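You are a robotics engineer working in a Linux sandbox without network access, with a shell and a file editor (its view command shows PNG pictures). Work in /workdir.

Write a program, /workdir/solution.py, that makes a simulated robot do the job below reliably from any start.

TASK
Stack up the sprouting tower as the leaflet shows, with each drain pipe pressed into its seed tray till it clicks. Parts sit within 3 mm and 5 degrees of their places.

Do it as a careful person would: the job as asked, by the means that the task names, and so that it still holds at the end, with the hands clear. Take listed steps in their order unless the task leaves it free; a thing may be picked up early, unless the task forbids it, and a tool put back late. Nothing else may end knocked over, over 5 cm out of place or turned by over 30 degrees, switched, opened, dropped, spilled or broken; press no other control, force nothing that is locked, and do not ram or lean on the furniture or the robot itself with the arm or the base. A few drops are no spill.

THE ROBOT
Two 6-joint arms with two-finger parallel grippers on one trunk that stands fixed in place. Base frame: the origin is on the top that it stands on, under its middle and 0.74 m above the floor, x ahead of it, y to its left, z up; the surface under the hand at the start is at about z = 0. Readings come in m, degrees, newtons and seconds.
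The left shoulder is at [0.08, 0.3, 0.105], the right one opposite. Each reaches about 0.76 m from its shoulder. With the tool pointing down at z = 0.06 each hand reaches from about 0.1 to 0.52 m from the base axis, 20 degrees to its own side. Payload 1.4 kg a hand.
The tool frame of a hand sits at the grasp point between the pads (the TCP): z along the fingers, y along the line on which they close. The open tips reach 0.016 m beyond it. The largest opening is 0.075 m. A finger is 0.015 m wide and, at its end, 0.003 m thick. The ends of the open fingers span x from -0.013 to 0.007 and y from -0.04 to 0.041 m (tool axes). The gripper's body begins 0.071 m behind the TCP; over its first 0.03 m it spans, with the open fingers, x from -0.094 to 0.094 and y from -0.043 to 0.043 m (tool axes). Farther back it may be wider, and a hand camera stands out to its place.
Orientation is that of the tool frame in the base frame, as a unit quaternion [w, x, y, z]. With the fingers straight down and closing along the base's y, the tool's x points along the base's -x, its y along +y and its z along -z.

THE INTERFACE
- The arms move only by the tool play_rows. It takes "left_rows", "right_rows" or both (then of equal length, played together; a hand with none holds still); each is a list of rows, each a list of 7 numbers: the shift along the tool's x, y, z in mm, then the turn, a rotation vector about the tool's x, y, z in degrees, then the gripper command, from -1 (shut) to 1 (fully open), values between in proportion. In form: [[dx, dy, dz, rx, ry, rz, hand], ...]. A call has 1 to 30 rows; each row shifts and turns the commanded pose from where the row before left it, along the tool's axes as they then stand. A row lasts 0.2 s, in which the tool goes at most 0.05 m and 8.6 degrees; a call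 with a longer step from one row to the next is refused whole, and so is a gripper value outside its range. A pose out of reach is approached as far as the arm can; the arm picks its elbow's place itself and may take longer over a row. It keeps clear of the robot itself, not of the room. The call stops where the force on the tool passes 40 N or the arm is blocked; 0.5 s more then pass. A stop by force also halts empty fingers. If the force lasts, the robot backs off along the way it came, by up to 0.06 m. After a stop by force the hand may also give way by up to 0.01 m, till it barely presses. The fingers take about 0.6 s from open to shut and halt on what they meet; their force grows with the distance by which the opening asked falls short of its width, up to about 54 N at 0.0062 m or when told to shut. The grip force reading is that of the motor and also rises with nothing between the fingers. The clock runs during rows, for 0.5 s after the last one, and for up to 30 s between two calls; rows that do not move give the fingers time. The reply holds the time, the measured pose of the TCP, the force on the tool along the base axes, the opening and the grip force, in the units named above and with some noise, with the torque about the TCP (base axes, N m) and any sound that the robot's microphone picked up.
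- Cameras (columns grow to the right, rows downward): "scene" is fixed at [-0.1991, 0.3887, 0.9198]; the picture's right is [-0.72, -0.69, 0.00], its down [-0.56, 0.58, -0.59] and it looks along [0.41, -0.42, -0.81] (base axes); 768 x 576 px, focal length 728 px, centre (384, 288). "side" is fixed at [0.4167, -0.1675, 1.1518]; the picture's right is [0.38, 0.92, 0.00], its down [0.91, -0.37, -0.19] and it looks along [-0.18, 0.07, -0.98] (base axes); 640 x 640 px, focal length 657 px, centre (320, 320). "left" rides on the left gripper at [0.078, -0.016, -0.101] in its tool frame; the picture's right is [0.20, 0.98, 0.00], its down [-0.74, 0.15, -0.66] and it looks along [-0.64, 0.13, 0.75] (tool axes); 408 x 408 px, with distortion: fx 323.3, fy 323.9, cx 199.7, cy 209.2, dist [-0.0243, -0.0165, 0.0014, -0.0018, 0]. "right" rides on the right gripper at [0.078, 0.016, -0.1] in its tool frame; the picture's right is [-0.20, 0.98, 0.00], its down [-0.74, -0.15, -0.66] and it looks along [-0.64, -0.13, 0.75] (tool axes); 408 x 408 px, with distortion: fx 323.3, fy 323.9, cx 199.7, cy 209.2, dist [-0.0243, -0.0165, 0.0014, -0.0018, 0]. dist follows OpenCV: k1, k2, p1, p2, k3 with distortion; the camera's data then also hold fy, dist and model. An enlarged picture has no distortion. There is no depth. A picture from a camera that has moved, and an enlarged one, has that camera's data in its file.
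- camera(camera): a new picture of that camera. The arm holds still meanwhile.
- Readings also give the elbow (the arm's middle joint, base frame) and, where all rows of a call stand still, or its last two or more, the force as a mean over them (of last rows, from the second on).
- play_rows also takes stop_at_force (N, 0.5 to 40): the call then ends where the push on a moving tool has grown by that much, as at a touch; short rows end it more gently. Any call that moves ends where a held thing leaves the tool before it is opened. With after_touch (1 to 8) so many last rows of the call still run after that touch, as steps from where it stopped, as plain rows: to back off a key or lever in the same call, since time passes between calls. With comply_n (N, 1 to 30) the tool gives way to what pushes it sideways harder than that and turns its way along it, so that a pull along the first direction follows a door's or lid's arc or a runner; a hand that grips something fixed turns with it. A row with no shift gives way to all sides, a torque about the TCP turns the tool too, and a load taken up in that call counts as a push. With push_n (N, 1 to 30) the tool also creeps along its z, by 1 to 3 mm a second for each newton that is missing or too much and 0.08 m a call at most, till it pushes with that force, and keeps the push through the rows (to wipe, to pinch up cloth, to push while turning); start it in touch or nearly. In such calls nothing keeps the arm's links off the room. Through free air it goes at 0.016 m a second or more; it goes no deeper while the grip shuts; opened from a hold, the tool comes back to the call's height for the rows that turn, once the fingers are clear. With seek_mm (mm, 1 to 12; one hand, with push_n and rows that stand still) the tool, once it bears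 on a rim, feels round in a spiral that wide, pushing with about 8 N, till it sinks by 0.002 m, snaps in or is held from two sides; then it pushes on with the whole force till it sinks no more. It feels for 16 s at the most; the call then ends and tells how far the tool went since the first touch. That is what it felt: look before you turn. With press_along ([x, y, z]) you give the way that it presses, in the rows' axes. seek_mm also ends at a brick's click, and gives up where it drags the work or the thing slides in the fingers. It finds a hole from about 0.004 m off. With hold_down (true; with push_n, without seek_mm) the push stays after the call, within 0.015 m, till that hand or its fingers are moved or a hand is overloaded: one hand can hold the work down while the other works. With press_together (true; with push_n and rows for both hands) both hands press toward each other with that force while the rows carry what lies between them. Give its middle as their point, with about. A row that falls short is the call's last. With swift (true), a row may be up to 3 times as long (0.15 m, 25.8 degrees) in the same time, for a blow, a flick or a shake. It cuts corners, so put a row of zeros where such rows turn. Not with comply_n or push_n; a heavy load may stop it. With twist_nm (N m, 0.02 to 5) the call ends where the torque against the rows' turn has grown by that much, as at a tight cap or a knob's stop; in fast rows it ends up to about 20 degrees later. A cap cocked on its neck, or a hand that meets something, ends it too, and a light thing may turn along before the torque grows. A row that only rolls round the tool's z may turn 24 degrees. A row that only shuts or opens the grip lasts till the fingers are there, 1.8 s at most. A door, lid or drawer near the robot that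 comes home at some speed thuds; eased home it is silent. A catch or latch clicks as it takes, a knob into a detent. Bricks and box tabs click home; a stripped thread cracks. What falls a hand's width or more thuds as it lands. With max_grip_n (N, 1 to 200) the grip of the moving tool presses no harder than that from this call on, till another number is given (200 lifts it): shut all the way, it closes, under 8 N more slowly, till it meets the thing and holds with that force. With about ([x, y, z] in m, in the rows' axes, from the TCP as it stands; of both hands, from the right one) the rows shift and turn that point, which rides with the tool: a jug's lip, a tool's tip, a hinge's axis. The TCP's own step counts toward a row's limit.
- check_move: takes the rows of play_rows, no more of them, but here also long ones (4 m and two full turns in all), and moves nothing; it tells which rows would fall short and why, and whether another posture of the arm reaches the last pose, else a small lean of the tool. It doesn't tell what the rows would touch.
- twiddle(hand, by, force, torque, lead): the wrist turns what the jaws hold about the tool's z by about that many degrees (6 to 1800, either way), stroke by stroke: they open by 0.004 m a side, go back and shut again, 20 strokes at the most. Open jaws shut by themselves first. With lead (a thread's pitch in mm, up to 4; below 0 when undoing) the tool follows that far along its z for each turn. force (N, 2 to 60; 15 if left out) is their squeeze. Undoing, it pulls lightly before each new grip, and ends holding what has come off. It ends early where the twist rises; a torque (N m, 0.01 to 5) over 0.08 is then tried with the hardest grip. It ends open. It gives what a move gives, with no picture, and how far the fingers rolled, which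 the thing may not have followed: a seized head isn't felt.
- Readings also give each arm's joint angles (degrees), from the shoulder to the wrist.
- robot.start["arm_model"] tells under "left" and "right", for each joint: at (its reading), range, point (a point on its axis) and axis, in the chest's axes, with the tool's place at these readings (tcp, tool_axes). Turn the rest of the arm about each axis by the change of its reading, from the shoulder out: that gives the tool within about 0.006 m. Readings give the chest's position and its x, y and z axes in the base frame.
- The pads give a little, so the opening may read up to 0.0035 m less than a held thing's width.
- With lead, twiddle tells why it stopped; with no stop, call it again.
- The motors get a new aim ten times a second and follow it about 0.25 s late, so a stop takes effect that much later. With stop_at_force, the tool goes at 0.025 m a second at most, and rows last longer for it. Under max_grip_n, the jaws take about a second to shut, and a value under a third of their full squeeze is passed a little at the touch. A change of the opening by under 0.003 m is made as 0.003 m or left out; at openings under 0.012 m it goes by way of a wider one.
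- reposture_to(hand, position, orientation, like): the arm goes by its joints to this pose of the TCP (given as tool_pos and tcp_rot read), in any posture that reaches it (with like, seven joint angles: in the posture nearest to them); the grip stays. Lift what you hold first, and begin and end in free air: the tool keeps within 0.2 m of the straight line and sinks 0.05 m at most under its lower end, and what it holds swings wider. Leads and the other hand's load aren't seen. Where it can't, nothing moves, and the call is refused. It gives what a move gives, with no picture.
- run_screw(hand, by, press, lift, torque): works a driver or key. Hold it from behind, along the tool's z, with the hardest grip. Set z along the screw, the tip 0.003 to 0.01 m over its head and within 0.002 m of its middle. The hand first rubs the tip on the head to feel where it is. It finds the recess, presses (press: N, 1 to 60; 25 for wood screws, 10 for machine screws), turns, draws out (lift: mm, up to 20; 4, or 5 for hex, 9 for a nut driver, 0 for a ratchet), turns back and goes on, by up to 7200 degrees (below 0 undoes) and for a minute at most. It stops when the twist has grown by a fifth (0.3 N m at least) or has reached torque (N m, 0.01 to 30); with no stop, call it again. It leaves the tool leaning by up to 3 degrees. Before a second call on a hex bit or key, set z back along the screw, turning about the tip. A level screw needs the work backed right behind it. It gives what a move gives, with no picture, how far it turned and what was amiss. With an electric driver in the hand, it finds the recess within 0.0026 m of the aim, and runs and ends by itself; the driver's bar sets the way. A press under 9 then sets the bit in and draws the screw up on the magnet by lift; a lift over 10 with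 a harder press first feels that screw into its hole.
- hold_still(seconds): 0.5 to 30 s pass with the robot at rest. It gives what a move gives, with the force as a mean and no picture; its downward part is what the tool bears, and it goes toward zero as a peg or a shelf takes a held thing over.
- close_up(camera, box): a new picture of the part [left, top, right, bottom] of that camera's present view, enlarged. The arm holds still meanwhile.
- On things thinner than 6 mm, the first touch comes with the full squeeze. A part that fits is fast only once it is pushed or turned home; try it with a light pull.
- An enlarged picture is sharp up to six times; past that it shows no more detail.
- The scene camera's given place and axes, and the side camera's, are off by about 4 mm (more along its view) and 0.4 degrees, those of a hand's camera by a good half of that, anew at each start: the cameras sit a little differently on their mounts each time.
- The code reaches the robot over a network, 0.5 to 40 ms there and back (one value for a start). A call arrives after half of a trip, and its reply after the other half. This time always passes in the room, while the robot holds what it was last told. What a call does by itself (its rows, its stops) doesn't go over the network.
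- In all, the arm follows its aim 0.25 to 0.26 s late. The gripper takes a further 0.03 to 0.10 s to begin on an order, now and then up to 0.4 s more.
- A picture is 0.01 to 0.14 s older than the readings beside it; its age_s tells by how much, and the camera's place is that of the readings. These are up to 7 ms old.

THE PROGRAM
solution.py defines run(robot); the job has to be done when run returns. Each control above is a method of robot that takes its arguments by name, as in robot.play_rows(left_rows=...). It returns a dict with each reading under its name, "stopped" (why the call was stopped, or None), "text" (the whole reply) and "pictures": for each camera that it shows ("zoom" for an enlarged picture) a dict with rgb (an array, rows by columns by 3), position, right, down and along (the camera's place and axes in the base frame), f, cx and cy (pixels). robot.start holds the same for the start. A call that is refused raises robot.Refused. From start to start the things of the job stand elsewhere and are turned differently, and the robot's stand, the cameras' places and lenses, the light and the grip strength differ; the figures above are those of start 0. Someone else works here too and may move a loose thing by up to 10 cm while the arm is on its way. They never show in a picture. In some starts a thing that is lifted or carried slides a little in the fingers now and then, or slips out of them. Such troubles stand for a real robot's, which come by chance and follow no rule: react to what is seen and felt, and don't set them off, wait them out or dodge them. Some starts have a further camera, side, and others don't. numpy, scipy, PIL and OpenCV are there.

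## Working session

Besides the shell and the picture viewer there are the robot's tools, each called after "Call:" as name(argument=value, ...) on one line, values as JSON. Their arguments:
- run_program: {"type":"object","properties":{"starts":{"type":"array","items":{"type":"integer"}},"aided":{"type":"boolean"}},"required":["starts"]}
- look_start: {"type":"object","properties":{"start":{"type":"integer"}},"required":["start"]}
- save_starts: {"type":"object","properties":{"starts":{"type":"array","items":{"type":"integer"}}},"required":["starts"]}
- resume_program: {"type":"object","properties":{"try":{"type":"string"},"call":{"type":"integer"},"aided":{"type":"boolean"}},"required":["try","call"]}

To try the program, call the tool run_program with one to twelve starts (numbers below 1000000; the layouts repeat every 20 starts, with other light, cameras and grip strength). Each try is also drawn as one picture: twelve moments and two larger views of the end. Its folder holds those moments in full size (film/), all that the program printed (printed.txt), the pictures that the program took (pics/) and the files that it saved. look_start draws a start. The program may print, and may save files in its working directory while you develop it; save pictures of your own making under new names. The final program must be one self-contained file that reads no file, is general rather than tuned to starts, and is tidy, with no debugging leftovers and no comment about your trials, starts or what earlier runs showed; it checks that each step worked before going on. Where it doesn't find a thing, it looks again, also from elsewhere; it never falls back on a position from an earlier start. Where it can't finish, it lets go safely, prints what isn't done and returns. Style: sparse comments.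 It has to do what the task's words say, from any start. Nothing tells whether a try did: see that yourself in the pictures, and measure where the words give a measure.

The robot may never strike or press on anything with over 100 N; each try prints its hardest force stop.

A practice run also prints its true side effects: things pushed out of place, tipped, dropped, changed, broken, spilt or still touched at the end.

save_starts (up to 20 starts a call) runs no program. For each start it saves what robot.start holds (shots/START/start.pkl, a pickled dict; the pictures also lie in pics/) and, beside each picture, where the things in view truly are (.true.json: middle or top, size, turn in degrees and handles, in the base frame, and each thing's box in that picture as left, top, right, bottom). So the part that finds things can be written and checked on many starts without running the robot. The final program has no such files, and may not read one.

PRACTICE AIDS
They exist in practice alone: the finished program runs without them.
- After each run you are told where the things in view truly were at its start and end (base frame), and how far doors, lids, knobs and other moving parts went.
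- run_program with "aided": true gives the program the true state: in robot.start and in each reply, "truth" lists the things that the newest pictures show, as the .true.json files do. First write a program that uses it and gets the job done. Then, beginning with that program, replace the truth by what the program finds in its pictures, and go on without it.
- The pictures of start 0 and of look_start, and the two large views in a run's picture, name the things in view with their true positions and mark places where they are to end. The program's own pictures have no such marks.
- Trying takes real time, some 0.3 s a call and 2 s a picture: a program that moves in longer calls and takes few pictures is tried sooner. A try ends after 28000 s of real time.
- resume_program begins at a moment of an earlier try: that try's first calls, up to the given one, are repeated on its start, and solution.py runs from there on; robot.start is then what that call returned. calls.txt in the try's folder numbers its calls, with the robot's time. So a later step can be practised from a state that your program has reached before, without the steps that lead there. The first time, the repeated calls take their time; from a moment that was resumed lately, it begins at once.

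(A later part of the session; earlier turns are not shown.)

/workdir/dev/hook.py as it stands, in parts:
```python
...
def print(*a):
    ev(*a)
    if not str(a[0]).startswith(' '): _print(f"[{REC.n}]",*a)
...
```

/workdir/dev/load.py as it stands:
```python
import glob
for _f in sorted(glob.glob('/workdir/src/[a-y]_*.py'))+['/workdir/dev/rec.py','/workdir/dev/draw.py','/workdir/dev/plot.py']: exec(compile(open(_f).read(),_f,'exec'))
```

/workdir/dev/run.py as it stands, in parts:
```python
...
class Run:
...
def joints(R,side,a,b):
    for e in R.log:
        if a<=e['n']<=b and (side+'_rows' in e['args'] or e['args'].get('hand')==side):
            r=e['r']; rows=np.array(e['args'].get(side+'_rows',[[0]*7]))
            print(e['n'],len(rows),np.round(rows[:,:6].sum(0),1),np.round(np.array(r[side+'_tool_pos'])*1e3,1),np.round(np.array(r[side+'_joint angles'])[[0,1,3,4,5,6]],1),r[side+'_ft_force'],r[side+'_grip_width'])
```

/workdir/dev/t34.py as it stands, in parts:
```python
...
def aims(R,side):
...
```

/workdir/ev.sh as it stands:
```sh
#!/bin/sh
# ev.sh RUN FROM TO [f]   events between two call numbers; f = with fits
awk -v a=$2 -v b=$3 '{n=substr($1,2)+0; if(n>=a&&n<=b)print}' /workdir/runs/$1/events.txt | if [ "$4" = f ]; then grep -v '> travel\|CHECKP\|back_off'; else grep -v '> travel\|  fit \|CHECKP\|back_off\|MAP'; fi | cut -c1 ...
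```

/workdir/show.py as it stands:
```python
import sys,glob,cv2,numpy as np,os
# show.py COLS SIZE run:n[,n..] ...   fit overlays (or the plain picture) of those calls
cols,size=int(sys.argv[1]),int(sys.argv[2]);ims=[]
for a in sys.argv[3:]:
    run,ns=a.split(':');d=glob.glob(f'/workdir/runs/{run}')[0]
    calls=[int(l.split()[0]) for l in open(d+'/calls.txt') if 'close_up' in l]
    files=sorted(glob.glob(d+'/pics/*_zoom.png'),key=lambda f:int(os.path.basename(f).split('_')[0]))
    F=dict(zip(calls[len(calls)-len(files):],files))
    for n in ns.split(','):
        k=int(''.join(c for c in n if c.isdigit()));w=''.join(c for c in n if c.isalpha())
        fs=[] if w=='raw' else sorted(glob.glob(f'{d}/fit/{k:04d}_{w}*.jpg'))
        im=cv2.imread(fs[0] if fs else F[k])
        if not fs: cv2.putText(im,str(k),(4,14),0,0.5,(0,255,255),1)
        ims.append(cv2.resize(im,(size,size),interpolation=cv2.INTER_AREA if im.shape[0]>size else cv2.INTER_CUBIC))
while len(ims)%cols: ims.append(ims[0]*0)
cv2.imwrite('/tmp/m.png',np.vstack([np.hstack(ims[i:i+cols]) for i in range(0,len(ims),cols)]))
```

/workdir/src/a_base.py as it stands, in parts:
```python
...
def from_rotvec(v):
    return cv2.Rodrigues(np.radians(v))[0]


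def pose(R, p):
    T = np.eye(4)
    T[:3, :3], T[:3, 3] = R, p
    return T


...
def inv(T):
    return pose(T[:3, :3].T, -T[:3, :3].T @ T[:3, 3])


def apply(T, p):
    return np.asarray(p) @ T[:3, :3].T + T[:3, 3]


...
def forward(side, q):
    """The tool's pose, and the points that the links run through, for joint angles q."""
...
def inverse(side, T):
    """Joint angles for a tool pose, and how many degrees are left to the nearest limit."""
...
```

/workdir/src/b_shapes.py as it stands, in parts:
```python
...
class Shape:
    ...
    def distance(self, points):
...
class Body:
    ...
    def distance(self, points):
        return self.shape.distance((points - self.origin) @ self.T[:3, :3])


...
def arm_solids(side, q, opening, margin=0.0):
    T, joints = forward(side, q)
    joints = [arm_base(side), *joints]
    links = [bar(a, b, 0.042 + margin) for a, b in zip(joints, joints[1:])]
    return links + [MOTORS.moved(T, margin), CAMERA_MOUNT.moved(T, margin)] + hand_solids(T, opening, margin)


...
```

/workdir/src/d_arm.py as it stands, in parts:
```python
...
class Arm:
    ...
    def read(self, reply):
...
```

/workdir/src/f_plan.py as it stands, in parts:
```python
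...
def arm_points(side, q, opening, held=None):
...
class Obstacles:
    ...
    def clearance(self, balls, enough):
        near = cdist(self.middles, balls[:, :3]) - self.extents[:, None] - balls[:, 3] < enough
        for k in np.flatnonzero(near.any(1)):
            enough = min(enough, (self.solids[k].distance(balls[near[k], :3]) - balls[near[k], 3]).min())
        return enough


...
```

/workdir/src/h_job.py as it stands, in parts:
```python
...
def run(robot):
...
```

View /tmp/m.png

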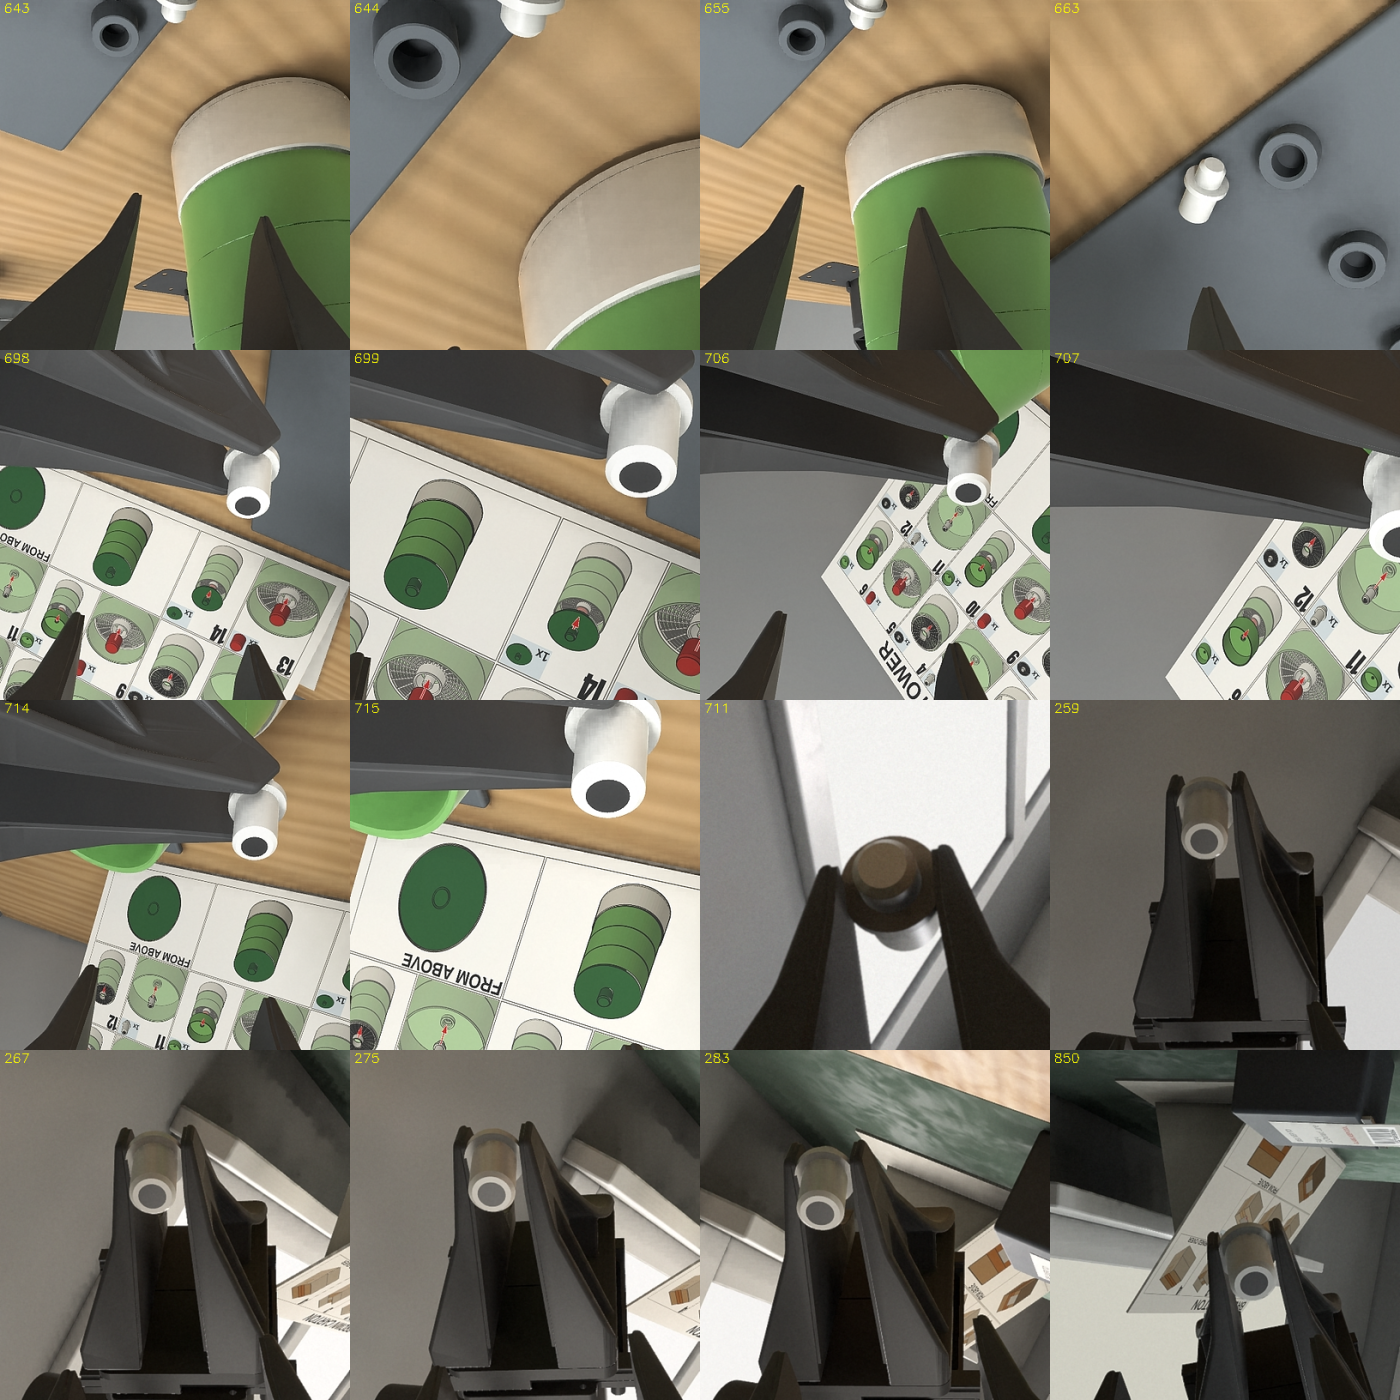

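```bash
cd /workdir && W=150 ./ev.sh 017_start28 585 690 f | grep -v 'look\b\|fit sight\|survey' | head -60; python3 dev/ov.py 4 350 017_start28:$(grep 'fit close_in' runs/017_start28/events.txt | awk '{n=substr($1,2)+0; if(n>590&&n<690)printf "%s,",n}' | sed 's/,$//')
```

```text
[585 582s] > choose pipe
[585 582s] < choose (pipe@[ 0.215 -0.033  0.007]/99,77 left hold17) cpu 0.3
[590 596s] > sight left pipe@[ 0.211 -0.044  0.007]/99,77
[592 596s] < sight pipe@[ 0.212 -0.044  0.013]/100,74 cpu 0.9
[593 598s] > close_in left pipe@[ 0.212 -0.044  0.013]/100,74
[595 601s]      fit close_in pipe 0.78 n247 d0.30 moved [-2.9 -0.8 -0.4] 0.6
[598 604s]     TRUE bell@[ 0.262 -0.002  0.025]/21
[599 605s]     TRUE bell@[0.262 0.001 0.026]/29
[600 606s]     TRUE bell@[0.264 0.    0.026]/30
[601 607s]     TRUE bell@[0.279 0.017 0.021]/90
[603 609s]     TRUE bell@[0.281 0.017 0.021]/93
[604 609s]     TRUE bell@[0.287 0.017 0.021]/90
[605 610s]     TRUE bell@[0.286 0.021 0.023]/109
[606 610s]     TRUE bell@[0.286 0.022 0.023]/112
[606 610s]      fit close_in pipe 0.80 n243 d0.41 moved [ 0.6  6.9 -4.3] 1.2
[607 614s]     TRUE bell@[0.278 0.005 0.021]/90
[608 618s]     TRUE bell@[ 0.26  -0.038  0.021]/90
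[609 619s]     TRUE bell@[ 0.261 -0.038  0.021]/90
[610 620s]     TRUE bell@[ 0.264 -0.037  0.021]/90
[611 621s]     TRUE bell@[ 0.264 -0.037  0.021]/91
[612 621s]     TRUE bell@[ 0.27  -0.036  0.021]/90
[613 622s]     TRUE bell@[ 0.277 -0.034  0.021]/90
[618 625s]      fit close_in pipe 0.79 n238 d0.38 moved [ 0.9 -0.2 -0.6] 0.6
[619 629s]     TRUE bell@[0.393 0.109 0.022]/0 tray@[0.509 0.137 0.031]/8 bell@[ 0.278 -0.033  0.021]/90 pipe@[ 0.339 -0.032  0.016]/99 board@[0.366 0
[622 634s]     TRUE tray@[0.51  0.137 0.031]/8
[626 637s]     TRUE bell@[ 0.28  -0.033  0.021]/90
[627 638s]     TRUE bell@[ 0.284 -0.031  0.022]/98
[628 639s]     TRUE bell@[ 0.285 -0.033  0.021]/90
[630 640s]      fit close_in pipe 0.80 n243 d0.34 moved [-0.6 -1.9  2.4] 0.8
[635 649s]     TRUE bell@[ 0.292 -0.033  0.021]/90
[636 650s]     TRUE bell@[ 0.294 -0.029  0.022]/105
[637 650s]     TRUE bell@[ 0.291 -0.03   0.021]/90
[641 653s]      fit close_in pipe 0.77 n208 d0.43 moved [ 0.3  2.8 -2.6] 0.7
[641 653s] the fingers did not get round the pipe; trying again
[642 655s]     TRUE bell@[0.397 0.113 0.022]/0 tray@[0.514 0.139 0.031]/8 bell@[ 0.294 -0.025  0.021]/90 pipe@[ 0.341 -0.028  0.016]/99 board@[0.37  0
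[645 655s] > choose pipe
[645 655s] < choose (pipe@[ 0.215 -0.034  0.007]/100,74 left hold18) cpu 0.2
[648 661s] > sight left pipe@[ 0.213 -0.045  0.007]/100,74
[650 661s] < sight pipe@[ 0.212 -0.045  0.013]/100,74 cpu 0.8
[651 663s] > close_in left pipe@[ 0.212 -0.045  0.013]/100,74
[653 665s]      fit close_in pipe 0.79 n248 d0.32 moved [-2.3  0.3 -1.2] 0.1
[664 674s]      fit close_in pipe 0.32 n39 d3.00 moved [ 0.2  0.5 -0.8] 1.1
[664 674s] the pipe is not where it was; trying again
[667 677s] > choose pipe
[667 677s] < choose (pipe@[ 0.214 -0.034  0.007]/100,74 left hold16) cpu 0.2
[670 682s] > sight left pipe@[ 0.212 -0.045  0.007]/100,74
[672 682s] < sight pipe@[ 0.21  -0.044  0.014]/100,74 cpu 0.7
[673 684s] > close_in left pipe@[ 0.21  -0.044  0.014]/100,74
[675 687s]      fit close_in pipe 0.77 n249 d0.28 moved [-1.5 -0.4 -0.4] 0.7
[686 696s]      fit close_in pipe 0.00 n0 d1000.00 moved [0. 0. 0.] 0.0
[686 696s] the pipe is not where it was; trying again
[689 698s] > choose pipe
[689 698s] < choose (pipe@[ 0.212 -0.032  0.007]/100,74 left hold19) cpu 0.2
```

```bash
cd /workdir && python3 show.py 4 350 017_start28:589raw,591raw,595raw,606raw,618raw,630raw,653raw,664raw && cat > /tmp/t.py <<'E'
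exec(open('/workdir/dev/run.py').read())
R=Run('017_start28');joints(R,'left',588,612);joints(R,'left',651,664)
E
python3 /tmp/t.py; grep MAP runs/017_start28/events.txt | tail -1
```

```text
312 left_rows 316.6 [135.6 507.1 197.2] [-70.  -18.3 103.2  74.2  89.7  -0.4]
313 left_rows 321.4 [388.3 268.3 176.6] [ -3.4 -14.5 113.7  42.4  82.5  42.4]
314 left_rows 325.7 [235.  -55.8 184.7] [ 52.1 -11.9 123.2  16.3  76.5  76.7]
319 right_rows 328.7 [234.7 -55.8 184.2] [ 52.1 -11.9 123.3  16.3  76.5  76.7]
322 right_rows 330.4 [234.5 -56.  184.1] [ 52.2 -11.9 123.3  16.3  76.5  76.7]
328 right_rows 333.5 [234.2 -56.  183.7] [ 52.2 -11.9 123.3  16.2  76.5  76.7]
332 right_rows 335.2 [234.1 -56.  183.4] [ 52.2 -11.9 123.4  16.2  76.5  76.7]
336 right_rows 338.1 [233.9 -56.  183.1] [ 52.2 -11.9 123.4  16.2  76.4  76.7]
340 right_rows 341.0 [233.7 -56.1 182.7] [ 52.3 -11.9 123.5  16.2  76.4  76.7]
344 right_rows 343.9 [233.5 -56.1 182.4] [ 52.3 -11.8 123.5  16.2  76.4  76.7]
348 right_rows 345.6 [233.3 -55.9 182.1] [ 52.3 -11.8 123.5  16.2  76.4  76.7]
352 right_rows 348.5 [233.1 -55.9 181.8] [ 52.3 -11.8 123.6  16.2  76.4  76.8]
356 right_rows 351.4 [232.8 -55.8 181.6] [ 52.3 -11.8 123.6  16.2  76.4  76.8]
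360 right_rows 354.0 [232.7 -55.8 181.4] [ 52.3 -11.8 123.6  16.1  76.4  76.8]
364 right_rows 355.8 [232.6 -55.8 181.3] [ 52.4 -11.8 123.6  16.1  76.4  76.8]
376 right_rows 360.7 [232.5 -55.9 180.9] [ 52.4 -11.8 123.7  16.1  76.4  76.8]
380 right_rows 363.6 [232.4 -55.9 180.7] [ 52.4 -11.8 123.7  16.1  76.4  76.8]
384 right_rows 366.5 [232.3 -55.9 180.5] [ 52.4 -11.8 123.7  16.1  76.4  76.8]
388 right_rows 369.4 [232.2 -56.1 180.2] [ 52.4 -11.7 123.8  16.1  76.4  76.8]
392 right_rows 373.3 [232.  -56.1 179.9] [ 52.4 -11.7 123.8  16.1  76.4  76.8]
396 right_rows 375.0 [232.  -56.2 179.8] [ 52.4 -11.7 123.8  16.1  76.4  76.8]
400 right_rows 376.7 [232.1 -56.1 179.5] [ 52.4 -11.7 123.8  16.1  76.4  76.8]
dict_keys(['stopped', 'text', 'time_s', 'left_tool_pos', 'left_tcp_rot', 'left_ft_force', 'left_mean force', 'left_torque', 'left_grip_width', 'left_gripper_force', 'left_joint angles', 'left_elbow', 'right_tool_pos', 'right_tcp_rot', 'right_ft_force', 'right_mean force', 'right_torque', 'right_grip_width', 'right_gripper_force', 'right_joint angles', 'right_elbow', "left joints allow a turn about the tool's z of", 'chest position', 'chest axes', 'truth'])
321 [0.1355, -0.0154, 0.2524] [0.8018, -0.2812, -0.5271]
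324 [0.1354, -0.0154, 0.2523] [0.8015, -0.2812, -0.5276]
331 [0.1348, -0.0157, 0.2519] [0.8009, -0.2812, -0.5285]
347 [0.1344, -0.0154, 0.2512] [0.7994, -0.2813, -0.5307]
399 [0.1334, -0.0156, 0.2495] [0.7963, -0.282, -0.5352]
[583 582s] MAP (tray@[0.514 0.137 0.031]/8,1 lid@[ 0.243 -0.382  0.024]/0,173 mesh@[ 0.41  -0.384  0.018]/0,-104 mesh@[ 0.45  -0.545  0.017]/0,-110 bell@[0.398 0.109 0.021]/1,166 bell@[ 0.266 -0.005  0.02 ]/1,152 pipe@[ 0.344 -0.031  0.015]/99,118 pipe@[ 0.215 -0.033  0.007]/99,77) TOWER (basin@[ 0.349 -0.179  0.023]/0,0) 6 offsets [-0.003 -0.008  0.005] [-0.007 -0.011 -0.007]Traceback (most recent call last):
  File "/workdir/show.py", line 12, in <module>
    im=cv2.imread(fs[0] if fs else F[k])
                                   ~^^^
KeyError: 589
```

View /tmp/m.png

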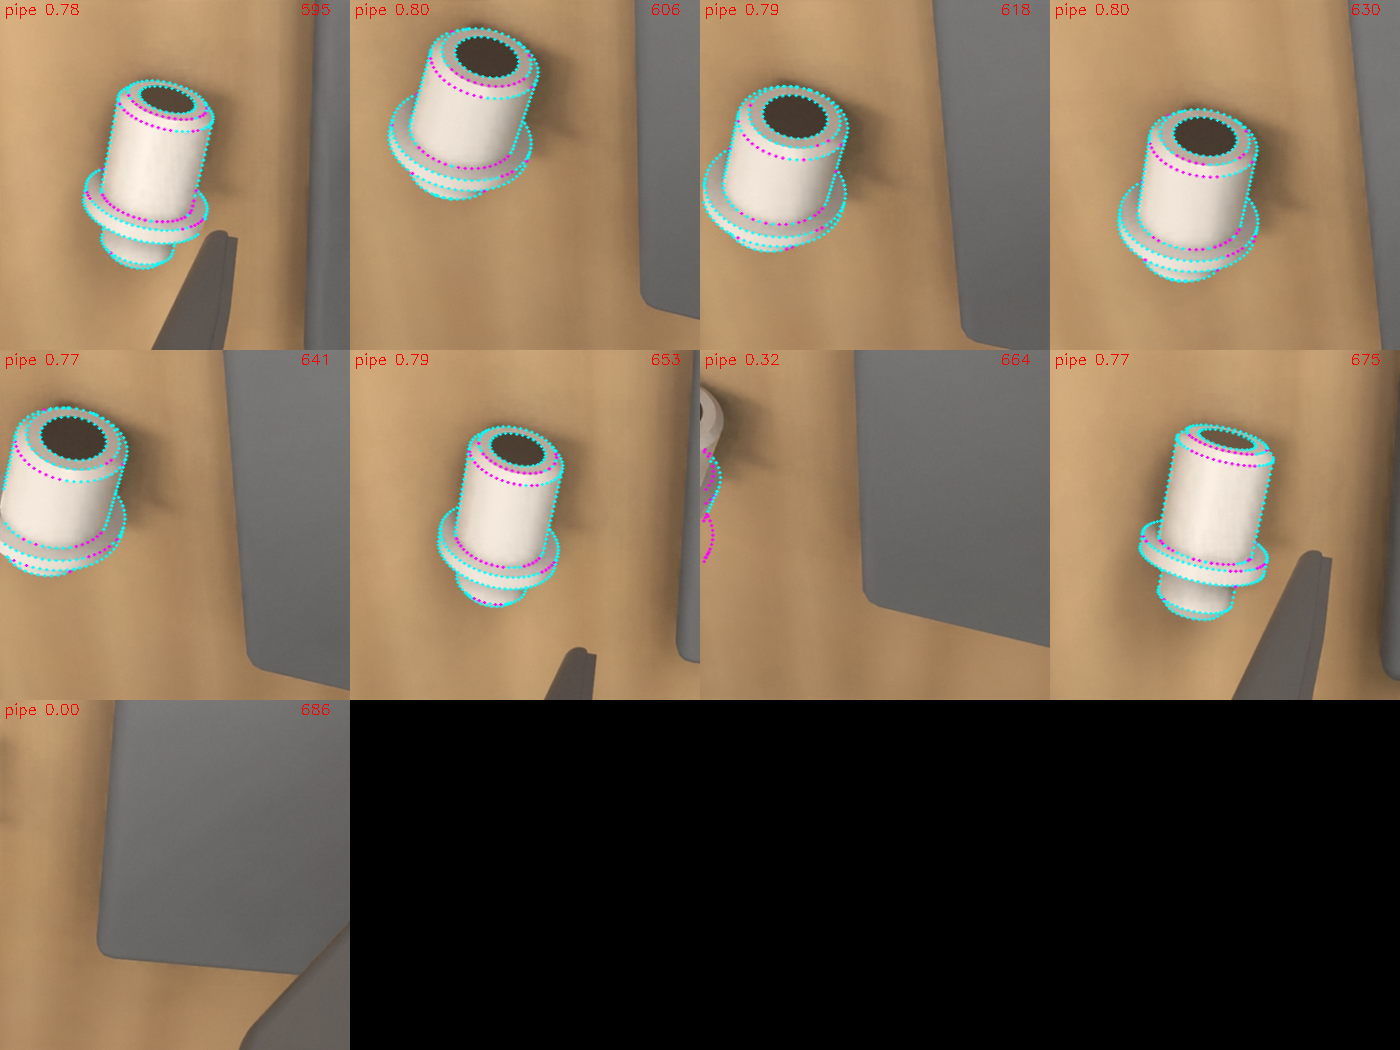

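```bash
cd /workdir && cat > /tmp/t.py <<'E'
exec(open('/workdir/dev/run.py').read())
R=Run('017_start28');joints(R,'left',594,606);joints(R,'left',652,664)
for e in R.log:
    if e['n'] in (596,597,598,655,656,660): print(e['r']['text'][:200], [l for l in e['r']['text'].split('\n') if not l.startswith(('left_','right_','time','chest'))][:3])
E
python3 /tmp/t.py | cut -c1-420
```

```text
594 11 [ 2.7 -2.3 55.1  1.3 -2.4  3.9] [232.3 -30.   65. ] [ 65.2  23.7  88.6  60.2  87.1 -36.8] [-0.4, 0.9, 2.4] 0.0236
596 8 [-6.4  0.9  6.2 -1.  -1.9  0.2] [231.5 -33.   54.9] [ 65.3  23.8  90.9  57.   86.6 -36.8] [-3.6, 5.7, -0.8] 0.0236
597 1 [13.4 10.5 -9.3 -1.3 -0.2 -3.7] [240.3 -28.1  55. ] [ 63.8  23.7  91.   57.   86.7 -36.7] [0.7, -1.7, 1.5] 0.0236
598 1 [ 6.7  7.8 -1.3 -0.3  0.1 -1.5] [249.4 -23.4  55. ] [ 62.2  23.7  91.   56.9  86.7 -36.7] [0.5, -2.1, 0.4] 0.0236
599 1 [ 6.6  8.4 -1.  -0.3  0.  -1.6] [258.1 -18.6  54.7] [ 60.6  23.7  91.   56.7  86.7 -36.7] [0.9, -1.6, -1.1] 0.0236
600 1 [ 4.6 10.  -0.7 -0.6 -0.5 -1.5] [266.  -13.6  54.5] [ 59.1  23.7  91.1  56.6  86.4 -36.6] [-1.0, -1.0, 0.0] 0.0236
601 1 [ 5.4  5.7 -0.3  0.4 -0.3 -1.7] [274.2  -8.1  54.2] [ 57.2  23.7  91.1  56.6  85.5 -36.5] [-0.1, 0.3, -1.0] 0.0224
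602 1 [11.6  4.9 -2.   1.3  0.8 -0.6] [285.6   0.9  53.9] [ 55.   23.7  91.2  56.6  85.3 -36.8] [0.5, -1.1, -0.2] 0.0224
603 1 [11.5  7.5 -1.7  0.6  0.4 -2.3] [290.5   4.8  54.2] [ 53.3  23.5  91.3  56.6  83.7 -37. ] [1.3, -4.2, 1.8] 0.0224
604 1 [ 7.4  8.1 -2.3 -0.3 -0.  -1.6] [300.1  13.8  55.9] [ 51.1  23.2  91.3  56.8  83.5 -37. ] [2.5, -3.9, 0.3] 0.0224
605 1 [27.4 -2.  10.2  2.   2.8 -2.5] [302.   36.9  49.8] [ 48.7  22.5  93.8  57.7  83.6 -37.2] [4.4, -4.6, 4.8] 0.0224
652 11 [16.4 -1.8 51.9  0.8  0.6 -0.4] [234.9 -29.1  67.1] [ 62.   16.3  98.5  49.9  80.7 -38.6] [0.4, -1.0, 2.2] 0.0224
654 8 [ 5.  -5.2 11.7 -0.   0.2 -1.2] [233.1 -29.   54.9] [ 62.2  16.8 100.7  47.3  80.6 -38.5] [1.1, 0.1, 3.0] 0.0224
655 1 [  4.6  18.8 -13.3  -3.2  -1.4  -2.1] [245.1 -24.9  55.3] [ 60.4  16.8 100.7  46.7  80.7 -38.4] [1.6, -1.6, 0.8] 0.0224
656 1 [ 5.2 11.4 -1.9 -1.1 -0.4 -1.7] [257.9 -21.2  55.5] [ 58.4  16.7 100.8  45.9  80.8 -38.4] [3.3, -4.2, 1.7] 0.0224
657 1 [15.5  4.1 -4.6  0.6  1.9 -2.4] [268.7 -13.2  55. ] [ 56.4  16.7 100.9  46.   80.8 -38.5] [3.1, -4.0, 1.6] 0.0224
658 1 [ 9.3  8.9 -2.7 -0.3  0.4 -2.1] [277.8  -2.2  54.1] [ 54.3  16.7 101.   46.7  80.8 -38.5] [2.8, -3.0, 0.7] 0.0224
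659 1 [ 9.1  9.8 -2.7 -0.5  0.2 -2.2] [289.2   8.2  53.8] [ 51.9  16.7 101.   47.1  80.8 -38.5] [2.6, -2.8, -0.5] 0.0224
660 1 [11.5 10.2 -3.3 -0.3  0.5 -2.5] [300.2  19.7  53.2] [ 49.5  16.7 101.1  47.4  80.8 -38.5] [2.5, -3.3, 0.1] 0.0224
661 1 [24.6  1.7  6.3  1.1  2.2 -2.8] [300.3  40.9  40.9] [ 47.2  16.7 103.8  47.7  80.9 -38.4] [3.4, -3.4, -0.1] 0.0224
662 1 [ -4.8  18.3 -17.9  -3.7  -3.9  -1.7] [313.1  47.7  57.4] [ 45.   13.8 103.9  47.3  80.9 -38.1] [4.0, -5.2, 1.5] 0.0224
663 1 [22.7  1.8  7.3  0.8  1.9 -2.6] [314.6  71.   43.5] [ 42.1  13.6 107.1  46.7  80.9 -38.2] [5.0, -3.5, 1.3] 0.0224
time_s: 602.8
left_tool_pos: [0.2315, -0.033, 0.0549]
left_tcp_rot: [0.063, 0.776, 0.625, -0.047]
left_ft_force: [-3.6, 5.7, -0.8]
left_mean force: [-2.59, 5.45, -0.47]
left_torque: [0.14, -0.04, 0.08 ["left joints allow a turn about the tool's z of: [80.0, -160.0]"]
time_s: 603.6
left_tool_pos: [0.2403, -0.0281, 0.055]
left_tcp_rot: [0.064, 0.768, 0.636, -0.045]
left_ft_force: [0.7, -1.7, 1.5]
left_torque: [0.08, 0.04, -0.06]
left_grip_width: 0.0236
left_gripper_ ["left joints allow a turn about the tool's z of: [80.0, -160.0]"]
time_s: 604.3
left_tool_pos: [0.2494, -0.0234, 0.055]
left_tcp_rot: [0.065, 0.759, 0.647, -0.044]
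left_ft_force: [0.5, -2.1, 0.4]
left_torque: [0.04, 0.01, -0.08]
left_grip_width: 0.0236
left_gripper_ ["left joints allow a turn about the tool's z of: [80.0, -160.0]"]
time_s: 668.4
left_tool_pos: [0.2451, -0.0249, 0.0553]
left_tcp_rot: [0.119, 0.757, 0.635, -0.104]
left_ft_force: [1.6, -1.6, 0.8]
left_torque: [0.09, 0.1, -0.06]
left_grip_width: 0.0224
left_gripper_ ["left joints allow a turn about the tool's z of: [80.0, -160.0]"]
time_s: 669.1
left_tool_pos: [0.2579, -0.0212, 0.0555]
left_tcp_rot: [0.128, 0.746, 0.646, -0.103]
left_ft_force: [3.3, -4.2, 1.7]
left_torque: [0.03, 0.05, -0.01]
left_grip_width: 0.0224
left_gripper ["left joints allow a turn about the tool's z of: [80.0, -160.0]"]
time_s: 672.1
left_tool_pos: [0.3002, 0.0197, 0.0532]
left_tcp_rot: [0.12, 0.694, 0.704, -0.091]
left_ft_force: [2.5, -3.3, 0.1]
left_torque: [-0.08, -0.04, -0.06]
left_grip_width: 0.0224
left_gripper ["left joints allow a turn about the tool's z of: [80.0, -160.0]"]
```

```bash
cd /workdir && cat dev/t34.py; python3 dev/t34.py 017_start28 left 578 598; python3 dev/t34.py 017_start28 left 640 656
```

```text
exec(open('/workdir/dev/run.py').read())
def aims(R,side):
    out={};aim=None
    for e in R.log:
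        r=e['r'];w,x,y,z=r[side+'_tcp_rot'];T=pose(Rotation.from_quat([x,y,z,w]).as_matrix(),r[side+'_tool_pos'])
        a,s=r[side+'_joint angles'],1 if side=='right' else -1
        q=np.array([s*a[0],a[1],a[3],a[4],s*(90-a[5]),-s*a[6]])
        if e['call']=='reposture_to' and e['args']['hand']==side:
            w,x,y,z=e['args']['orientation'];aim=pose(Rotation.from_quat([x,y,z,w]).as_matrix(),e['args']['position'])
        elif side+'_rows' in e['args']:
            for row in e['args'][side+'_rows']: aim=aim@pose(from_rotvec(np.array(row[3:6],float)),np.array(row[:3])*1e-3)
        else: continue
        out[e['n']]=(inverse(side,aim)[0],q,T,len(e['args'].get(side+'_rows',[])),r[side+'_ft_force'])
    return out
def table(name,side,a,b):
    R=Run(name);A=aims(R,side);last=None
    for n,(qa,q,T,rows,F) in A.items():
        if a<=n<=b and last is not None:
            f=lambda v:' '.join(f'{x:5.2f}' for x in v)
            print(n,f'{rows:2d}','dq',f(q-last[1]),'| lead',f(qa-q),'| dp',' '.join(f'{x:5.1f}' for x in (T[:3,3]-last[2][:3,3])*1e3),F)
        last=(qa,q,T)
if __name__=='__main__': table(sys.argv[1],sys.argv[2],int(sys.argv[3]),int(sys.argv[4]))
588  1 dq -0.30 -0.40  1.00 -1.10 -0.10 -0.10 | lead -4.56  2.06 -1.17 -1.00 -1.16  0.35 | dp  -1.9  -1.5  -1.7 [7.7, -3.7, 3.0]
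589 18 dq -34.80  7.40 -8.70 25.70 36.90 77.30 | lead -3.96  4.67 -4.22  1.64 -0.53  0.96 | dp -203.2 -22.5 -61.5 [-3.1, 8.2, -3.0]
593  1 dq -0.10  0.00 -0.10  0.00  0.10  0.00 | lead -3.86  4.67 -4.12  1.64 -0.63  0.96 | dp   0.0  -0.2   0.2 [-2.4, 7.8, -2.8]
594 11 dq  0.00  0.10 10.50 -11.60 -0.40 -2.00 | lead -3.84  4.46 -2.23 -0.25 -2.55 -0.93 | dp   1.2  -2.8 -46.9 [-0.4, 0.9, 2.4]
596  8 dq -0.10  0.10  2.30 -3.20 -0.50  0.00 | lead -4.03  4.33 -3.31 -0.37 -2.34 -0.69 | dp  -0.8  -3.0 -10.1 [-3.6, 5.7, -0.8]
597  1 dq  1.50 -0.10  0.10  0.00  0.10  0.10 | lead -3.05  2.60 -2.30 -0.37 -1.93  0.56 | dp   8.8   4.9   0.1 [0.7, -1.7, 1.5]
598  1 dq  1.60  0.00  0.00 -0.10  0.00  0.00 | lead -3.15  2.50 -2.20 -0.27 -1.83  0.62 | dp   9.1   4.7   0.0 [0.5, -2.1, 0.4]
640  1 dq  1.10 -0.10  0.10  0.00 -1.40  0.00 | lead -2.65  2.60 -0.49  2.14  1.83  0.62 | dp   1.8   2.4   0.4 [1.8, -10.3, 3.4]
642 11 dq  3.40 -4.30 -10.80 15.50  0.50 -0.30 | lead -3.74  1.73 -2.93  1.23 -0.38 -0.32 | dp  10.4  22.7  72.6 [-1.1, 0.6, -3.7]
646  1 dq  0.00  0.00 -0.20  0.40  0.10  0.00 | lead -3.74  1.73 -2.73  0.83 -0.48 -0.32 | dp  -0.6   0.6   0.9 [-0.6, 1.3, -4.4]
647 10 dq -16.30 -3.20  3.10 -6.60 -2.10 -1.50 | lead -3.65  1.75 -1.11 -0.85 -2.50 -1.08 | dp -77.9 -75.6   5.7 [2.1, -6.5, 1.5]
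651  1 dq  0.00  0.00  0.00  0.00  0.00 -0.10 | lead -3.65  1.75 -1.11 -0.85 -2.50 -0.98 | dp  -0.1   0.0   0.0 [2.3, -4.3, 1.4]
652 11 dq  0.40  0.10  9.50 -11.20 -0.20 -0.20 | lead -3.98  4.21 -1.51 -0.30 -2.60 -0.67 | dp   3.2  -2.2 -41.1 [0.4, -1.0, 2.2]
654  8 dq -0.20  0.50  2.20 -2.60 -0.10  0.10 | lead -4.11  4.20 -1.28 -0.59 -2.34  0.75 | dp  -1.8   0.1 -12.2 [1.1, 0.1, 3.0]
655  1 dq  1.80  0.00  0.00 -0.60  0.10  0.10 | lead -3.35  2.50 -1.28 -0.90 -1.40  0.81 | dp  12.0   4.1   0.4 [1.6, -1.6, 0.8]
656  1 dq  2.00 -0.10  0.10 -0.80  0.10  0.00 | lead -3.55  2.60 -1.38 -0.80 -1.40  0.91 | dp  12.8   3.7   0.2 [3.3, -4.2, 1.7]
```

```bash
cd /workdir && cat > dev/t49.py <<'E'
__name__='x';exec(open('/workdir/dev/t34.py').read())
for d in sorted(glob.glob('/workdir/runs/'+sys.argv[1])):
    R=Run(os.path.basename(d));L={e['n']:e for e in R.log}
    for side in ('left','right'):
        A=aims(R,side);bad=False
        for n,(qa,q,T,rows,F) in A.items():
            now=np.abs(qa-q).max()>2.8 and rows>3
            if now and not bad:
                print(d[-2:],side,n,rows,'lead',(qa-q).round(1),'q',q.round(0),'aim',qa.round(0),T[:3,3],[l[:150] for l in L[n]['r']['text'].split('\n') if not l.startswith(('left','right','time','chest'))][:3])
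            if rows>3 or rows==0: bad=now
E
python3 dev/t49.py '01[47]*'
```

```text
20 right 359 11 lead [ 0.1  0.5 -4.7  1.8 -0.6 -0.5] q [76. 48. 47. 47.  7. 11.] aim [77. 48. 42. 49.  7. 10.] [0.183 0.267 0.107] []
20 right 534 14 lead [ 0.2  2.1 -3.2  0.3 -0.6 -0.8] q [73. 31. 69. 62. -1. -3.] aim [74. 33. 66. 62. -2. -4.] [0.187 0.121 0.106] []
20 right 723 21 lead [ 0.1  2.2 -2.9 -0.1  0.7  0.6] q [66. 41. 56. 53.  8. 13.] aim [66. 43. 53. 53.  8. 14.] [0.267 0.184 0.103] []
20 right 739 11 lead [-0.4  1.9 -4.7  2.2  0.7  0.6] q [65. 40. 53. 57.  8. 13.] aim [64. 42. 49. 59.  9. 13.] [0.269 0.175 0.121] []
20 right 903 11 lead [-0.6  1.6 -2.9  1.7  0.5  0.3] q [39. -6. 87. 82.  2.  0.] aim [39. -5. 84. 83.  3.  1.] [ 0.254 -0.134  0.227] []
20 right 1004 24 lead [ 0.1  1.5 -2.9  1.7  0.8  0.6] q [41. -6. 87. 81.  1. -1.] aim [41. -5. 84. 82.  2.  0.] [ 0.252 -0.129  0.223] []
21 left 663 13 lead [-0.1  3.3  2.1 -3.1  0.9  0.2] q [-80.  32.  75.  70.  20.  81.] aim [-81.  35.  77.  67.  21.  81.] [ 0.144 -0.112  0.074] []
21 right 253 9 lead [ 0.3 -2.9  2.2 -1.7 -0.6 -1. ] q [78. 44. 55. 54.  2. 13.] aim [78. 41. 58. 52.  1. 12.] [0.176 0.213 0.081] []
24 right 277 11 lead [ 0.6  1.6 -3.   1.2 -0.8 -0.9] q [ 62.  44.  51.  48. -11.  -7.] aim [ 63.  45.  48.  49. -12.  -8.] [0.344 0.186 0.123] []
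26 left 471 8 lead [ 0.1  1.4  2.2 -3.6 -0.8  0.6] q [-25.  23.  95.  43.   2.   5.] aim [-25.  24.  97.  39.   2.   6.] [0.429 0.129 0.046] []
20 right 390 11 lead [ 0.2 -0.3 -3.2  1.  -0.3 -0.4] q [75. 48. 47. 47.  9. 11.] aim [75. 48. 43. 48.  9. 11.] [0.189 0.264 0.106] []
26 left 579 8 lead [-0.1  1.5  1.3 -3.  -0.7 -0.3] q [-26.  23.  95.  44.   2.   5.] aim [-26.  24.  96.  41.   2.   4.] [0.425 0.128 0.048] []
26 right 719 23 lead [-30.4   4.   -7.8  27.4   0.9   0.6] q [-40. -21. 112.  47.  -1.  -0.] aim [-70. -17. 104.  74.   0.   0.] [ 0.292 -0.495  0.202] ['heard: thud, thud', 'stopped in row 10 (right hand): the held thing left the tool; the commanded pose is now the measured one']
28 left 287 14 lead [-9.2  3.3 -0.4 -1.1 -6.5  1.8] q [-22.   4. 113.  39. -37.  81.] aim [-32.   8. 113.  38. -43.  83.] [0.335 0.042 0.14 ] []
```

```bash
cd /workdir && python3 dev/t34.py 017_start28 left 280 330 | head -8;  python3 dev/t34.py 017_start28 right 280 292; W=170 ./ev.sh 017_start28 283 296; sed -n '285,290p' runs/017_start28/calls.txt | cut -c1-300; python3 - <<'E'
exec(open('/workdir/dev/run.py').read())
R=Run('017_start28')
for e in R.log:
    if e['n']==287: print(e['r']['text']);print(np.round(e['args']['left_rows'],1))
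E
```

```text
287 14 dq -19.70  5.70 -7.70 -3.70  7.10  5.60 | lead -9.25  3.35 -0.37 -1.13 -6.55  1.84 | dp -15.4 -98.9  -0.4 [8.1, 16.3, -0.1]
312  1 dq -4.70  0.00  0.30 -0.70 -5.10  1.20 | lead -4.55  3.35 -0.67 -0.43 -1.45  0.64 | dp -29.1 -28.0  10.7 [0.9, -0.1, 0.9]
315 19 dq 67.20  4.40 -20.70 15.80 19.80 -44.80 | lead -5.78  0.72  0.99 -0.03  3.43 -0.39 | dp  94.3 460.3  12.9 [-4.4, -4.2, -3.5]
316 19 dq 54.80  5.90 -17.70 12.50 19.40 -37.60 | lead -4.70 -1.68  1.58  0.16  3.17 -0.34 | dp -367.2 214.7  21.1 [1.1, -6.8, -4.6]
281  1 dq  0.10  0.00 -0.10  0.00  0.00  0.00 | lead  0.15 -0.64 -1.04  0.94 -0.76 -0.50 | dp  -0.2  -0.1   1.5 [2.4, -1.2, -3.8]
282 12 dq -17.30 25.90 -16.60 -3.00 32.30  9.60 | lead -0.55  0.95 -1.16 -1.25  0.67  0.69 | dp  77.6  93.2 -54.2 [-3.6, -5.5, -2.3]
289  1 dq -0.50  0.00 -0.10  8.30 -4.10  0.00 | lead -0.05  0.95 -1.06 -9.55  4.77  0.69 | dp   0.9 -30.8 -21.9 [-7.8, -10.5, 2.7]
290 11 dq  2.80 -20.70 21.80 -14.10 -8.80 -7.50 | lead  0.44 -0.63  0.92 -1.34 -0.87 -0.41 | dp -29.7 -57.7  21.8 [3.0, 3.7, 1.2]
[284 313s] the pipe can't be seen in the other hand; trying again
[284 313s] > survey (basin) <function Job.add.<l
[286 313s] > hand_over left
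[286 313s] > meeting left right
[286 313s] < meeting ([-31.201   6.549 111.962  38.69  -42.619  81.946] hold3 [0.026 0.001 0.011]) cpu 0.3
[293 322s] > close_in right pipe@[0.316 0.002 0.14 ]/47,-152
285 313.1 s close_up
286 313.2 s close_up
287 316.9 s play_rows
288 317.0 s close_up
289 317.9 s play_rows
290 320.6 s play_rows
time_s: 316.9
left_tool_pos: [0.3351, 0.0419, 0.1397]
left_tcp_rot: [-0.12, -0.397, 0.842, -0.345]
left_ft_force: [8.1, 16.3, -0.1]
left_torque: [-0.7, 0.51, -0.62]
left_grip_width: 0.0144
left_gripper_force: 59.2
left_joint angles: [22.3, 4.5, 0.0, 113.0, 38.7, 53.3, 80.8]
left_elbow: [0.0979, 0.2852, 0.368]
left hand out of reach, approached as far as the arm can: row 11 (row 11: the arm would meet the other arm; short by 0.023 m and 3.0 degrees)
right_tool_pos: [0.3122, 0.0574, 0.153]
right_tcp_rot: [-0.435, 0.65, -0.623, -0.016]
right_ft_force: [-7.8, -10.7, 2.7]
right_torque: [0.44, -0.44, -0.08]
right_grip_width: 0.0395
right_gripper_force: 0.1
right_joint angles: [62.2, 1.7, 0.0, 111.4, 16.2, 100.8, -35.5]
right_elbow: [0.0729, -0.2749, 0.3689]
left joints allow a turn about the tool's z of: [80.0, -30.0]
chest position: [-0.0001, -0.0, 0.1051]
chest axes: [[1.0, 0.0, 0.0], [0.0, 1.0, 0.0], [0.0, 0.0, 1.0]]
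[[ 0.1 -5.4  0.  -1.1 -1.7 -1.2 -1. ]
 [ 5.  -1.5  2.  -0.4  0.2  0.7 -1. ]
 [14.4 -4.3  5.3 -0.9  0.8  2.3 -1. ]
 [20.5 -5.9  7.2 -1.1  1.1  3.3 -1. ]
 [21.2 -6.1  7.2 -0.9  1.3  3.4 -1. ]
 [16.  -4.7  5.3 -0.6  1.   2.5 -1. ]
 [ 5.8 -2.7  2.  -0.   0.4  0.9 -1. ]
 [ 4.4  3.3 10.3 -0.1  1.8  0.3 -1. ]
 [11.6  3.3 17.5 -1.9  1.8  0.6 -1. ]
 [14.5  6.1 21.9 -2.7  2.2  0.9 -1. ]
 [11.8  6.2 18.  -2.4  1.7  0.8 -1. ]
 [ 4.4  2.7  7.  -1.   0.6  0.3 -1. ]
 [ 0.   0.   0.   0.   0.   0.  -1. ]
 [ 0.   0.   0.   0.   0.   0.  -1. ]]
```

```bash
cd /workdir && cat > /tmp/t.py <<'E'
__name__='x';exec(open('/workdir/dev/t34.py').read())
R=Run('017_start28');L={e['n']:e for e in R.log}
def qs(r,side):
    a,s=r[side+'_joint angles'],1 if side=='right' else -1
    return np.array([s*a[0],a[1],a[3],a[4],s*(90-a[5]),-s*a[6]])
names=['base','upper','knee','fore','wrist','motors','cam']+['f']*8+['palm']
for n in (282,287):
    r=L[n]['r'];ql,qr=qs(r,'left'),qs(r,'right')
    balls=arm_points('left',ql,0.0144);S=arm_solids('right',qr,0.04)
    T=forward('left',ql)[0]
    for nm,s in zip(names,S):
        d=s.distance(balls[:,:3])-balls[:,3];k=d.argmin()
        if d[k]<0.04: print(n,nm,round(d[k]*1e3),(apply(inv(T),balls[k,:3])*1e3).round(),(apply(inv(forward('right',qr)[0]),balls[k,:3])*1e3).round())
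A=aims(R,'left');ql0=qs(L[282]['r'],'left');qr=qs(L[282]['r'],'right');S=Obstacles(arm_solids('right',qr,0.04))
e=L[287];aim=forward('left',A[max(k for k in A if k<287)][0])[0]
for row in e['args']['left_rows']:
    aim=aim@pose(from_rotvec(np.array(row[3:6],float)),np.array(row[:3])*1e-3);q=inverse('left',aim)[0]
    print(q.round(0),round(S.clearance(arm_points('left',q,0.0144),0.1)*1e3))
E
python3 /tmp/t.py
```

```text
282 f 35 [  87.  -16. -108.] [-111.  -33.   -8.]
282 f 37 [  87.  -16. -108.] [-111.  -33.   -8.]
282 f 27 [  87.  -16. -108.] [-111.  -33.   -8.]
282 f 28 [  87.  -16. -108.] [-111.  -33.   -8.]
282 f 35 [  87.  -16. -108.] [-111.  -33.   -8.]
282 f 37 [  87.  -16. -108.] [-111.  -33.   -8.]
282 f 25 [  87.  -16. -108.] [-111.  -33.   -8.]
282 f 27 [  87.  -16. -108.] [-111.  -33.   -8.]
282 palm 27 [  87.  -16. -108.] [-111.  -33.   -8.]
287 wrist 21 [  87.  -16. -108.] [-71. -38. -87.]
287 motors -23 [  87.  -16. -108.] [-71. -38. -87.]
287 f 11 [  7.  32. -46.] [-27.   7.   5.]
287 f 13 [  7.  32. -46.] [-27.   7.   5.]
287 f 4 [  87.   78. -323.] [-302.   -0.  -93.]
287 f 34 [  87.  -16. -108.] [-71. -38. -87.]
287 f -1 [  7.  -7. -26.] [  2. -26.   1.]
287 f 2 [  40.   -7. -112.] [-79. -40. -40.]
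287 f -8 [  40.   -7. -112.] [-79. -40. -40.]
287 f -21 [  55.  -10. -112.] [-78. -40. -56.]
287 palm -28 [  87.  -16. -108.] [-71. -38. -87.]
[ -3.   0. 120.  43. -43.  76.] 24
[ -4.   0. 119.  43. -43.  76.] 19
[ -7.   0. 117.  44. -43.  77.] 5
[-11.   1. 115.  44. -42.  77.] -14
[-15.   1. 113.  44. -42.  77.] -29
[-17.   1. 111.  45. -42.  78.] -32
[-18.   1. 111.  44. -42.  78.] -31
[-20.   2. 112.  42. -43.  79.] -30
[-23.   4. 112.  40. -43.  80.] -27
[-27.   6. 113.  39. -43.  81.] -36
[-30.   7. 113.  38. -43.  82.] -44
[-32.   8. 113.  38. -43.  83.] -48
[-32.   8. 113.  38. -43.  83.] -48
[-32.   8. 113.  38. -43.  83.] -48
```

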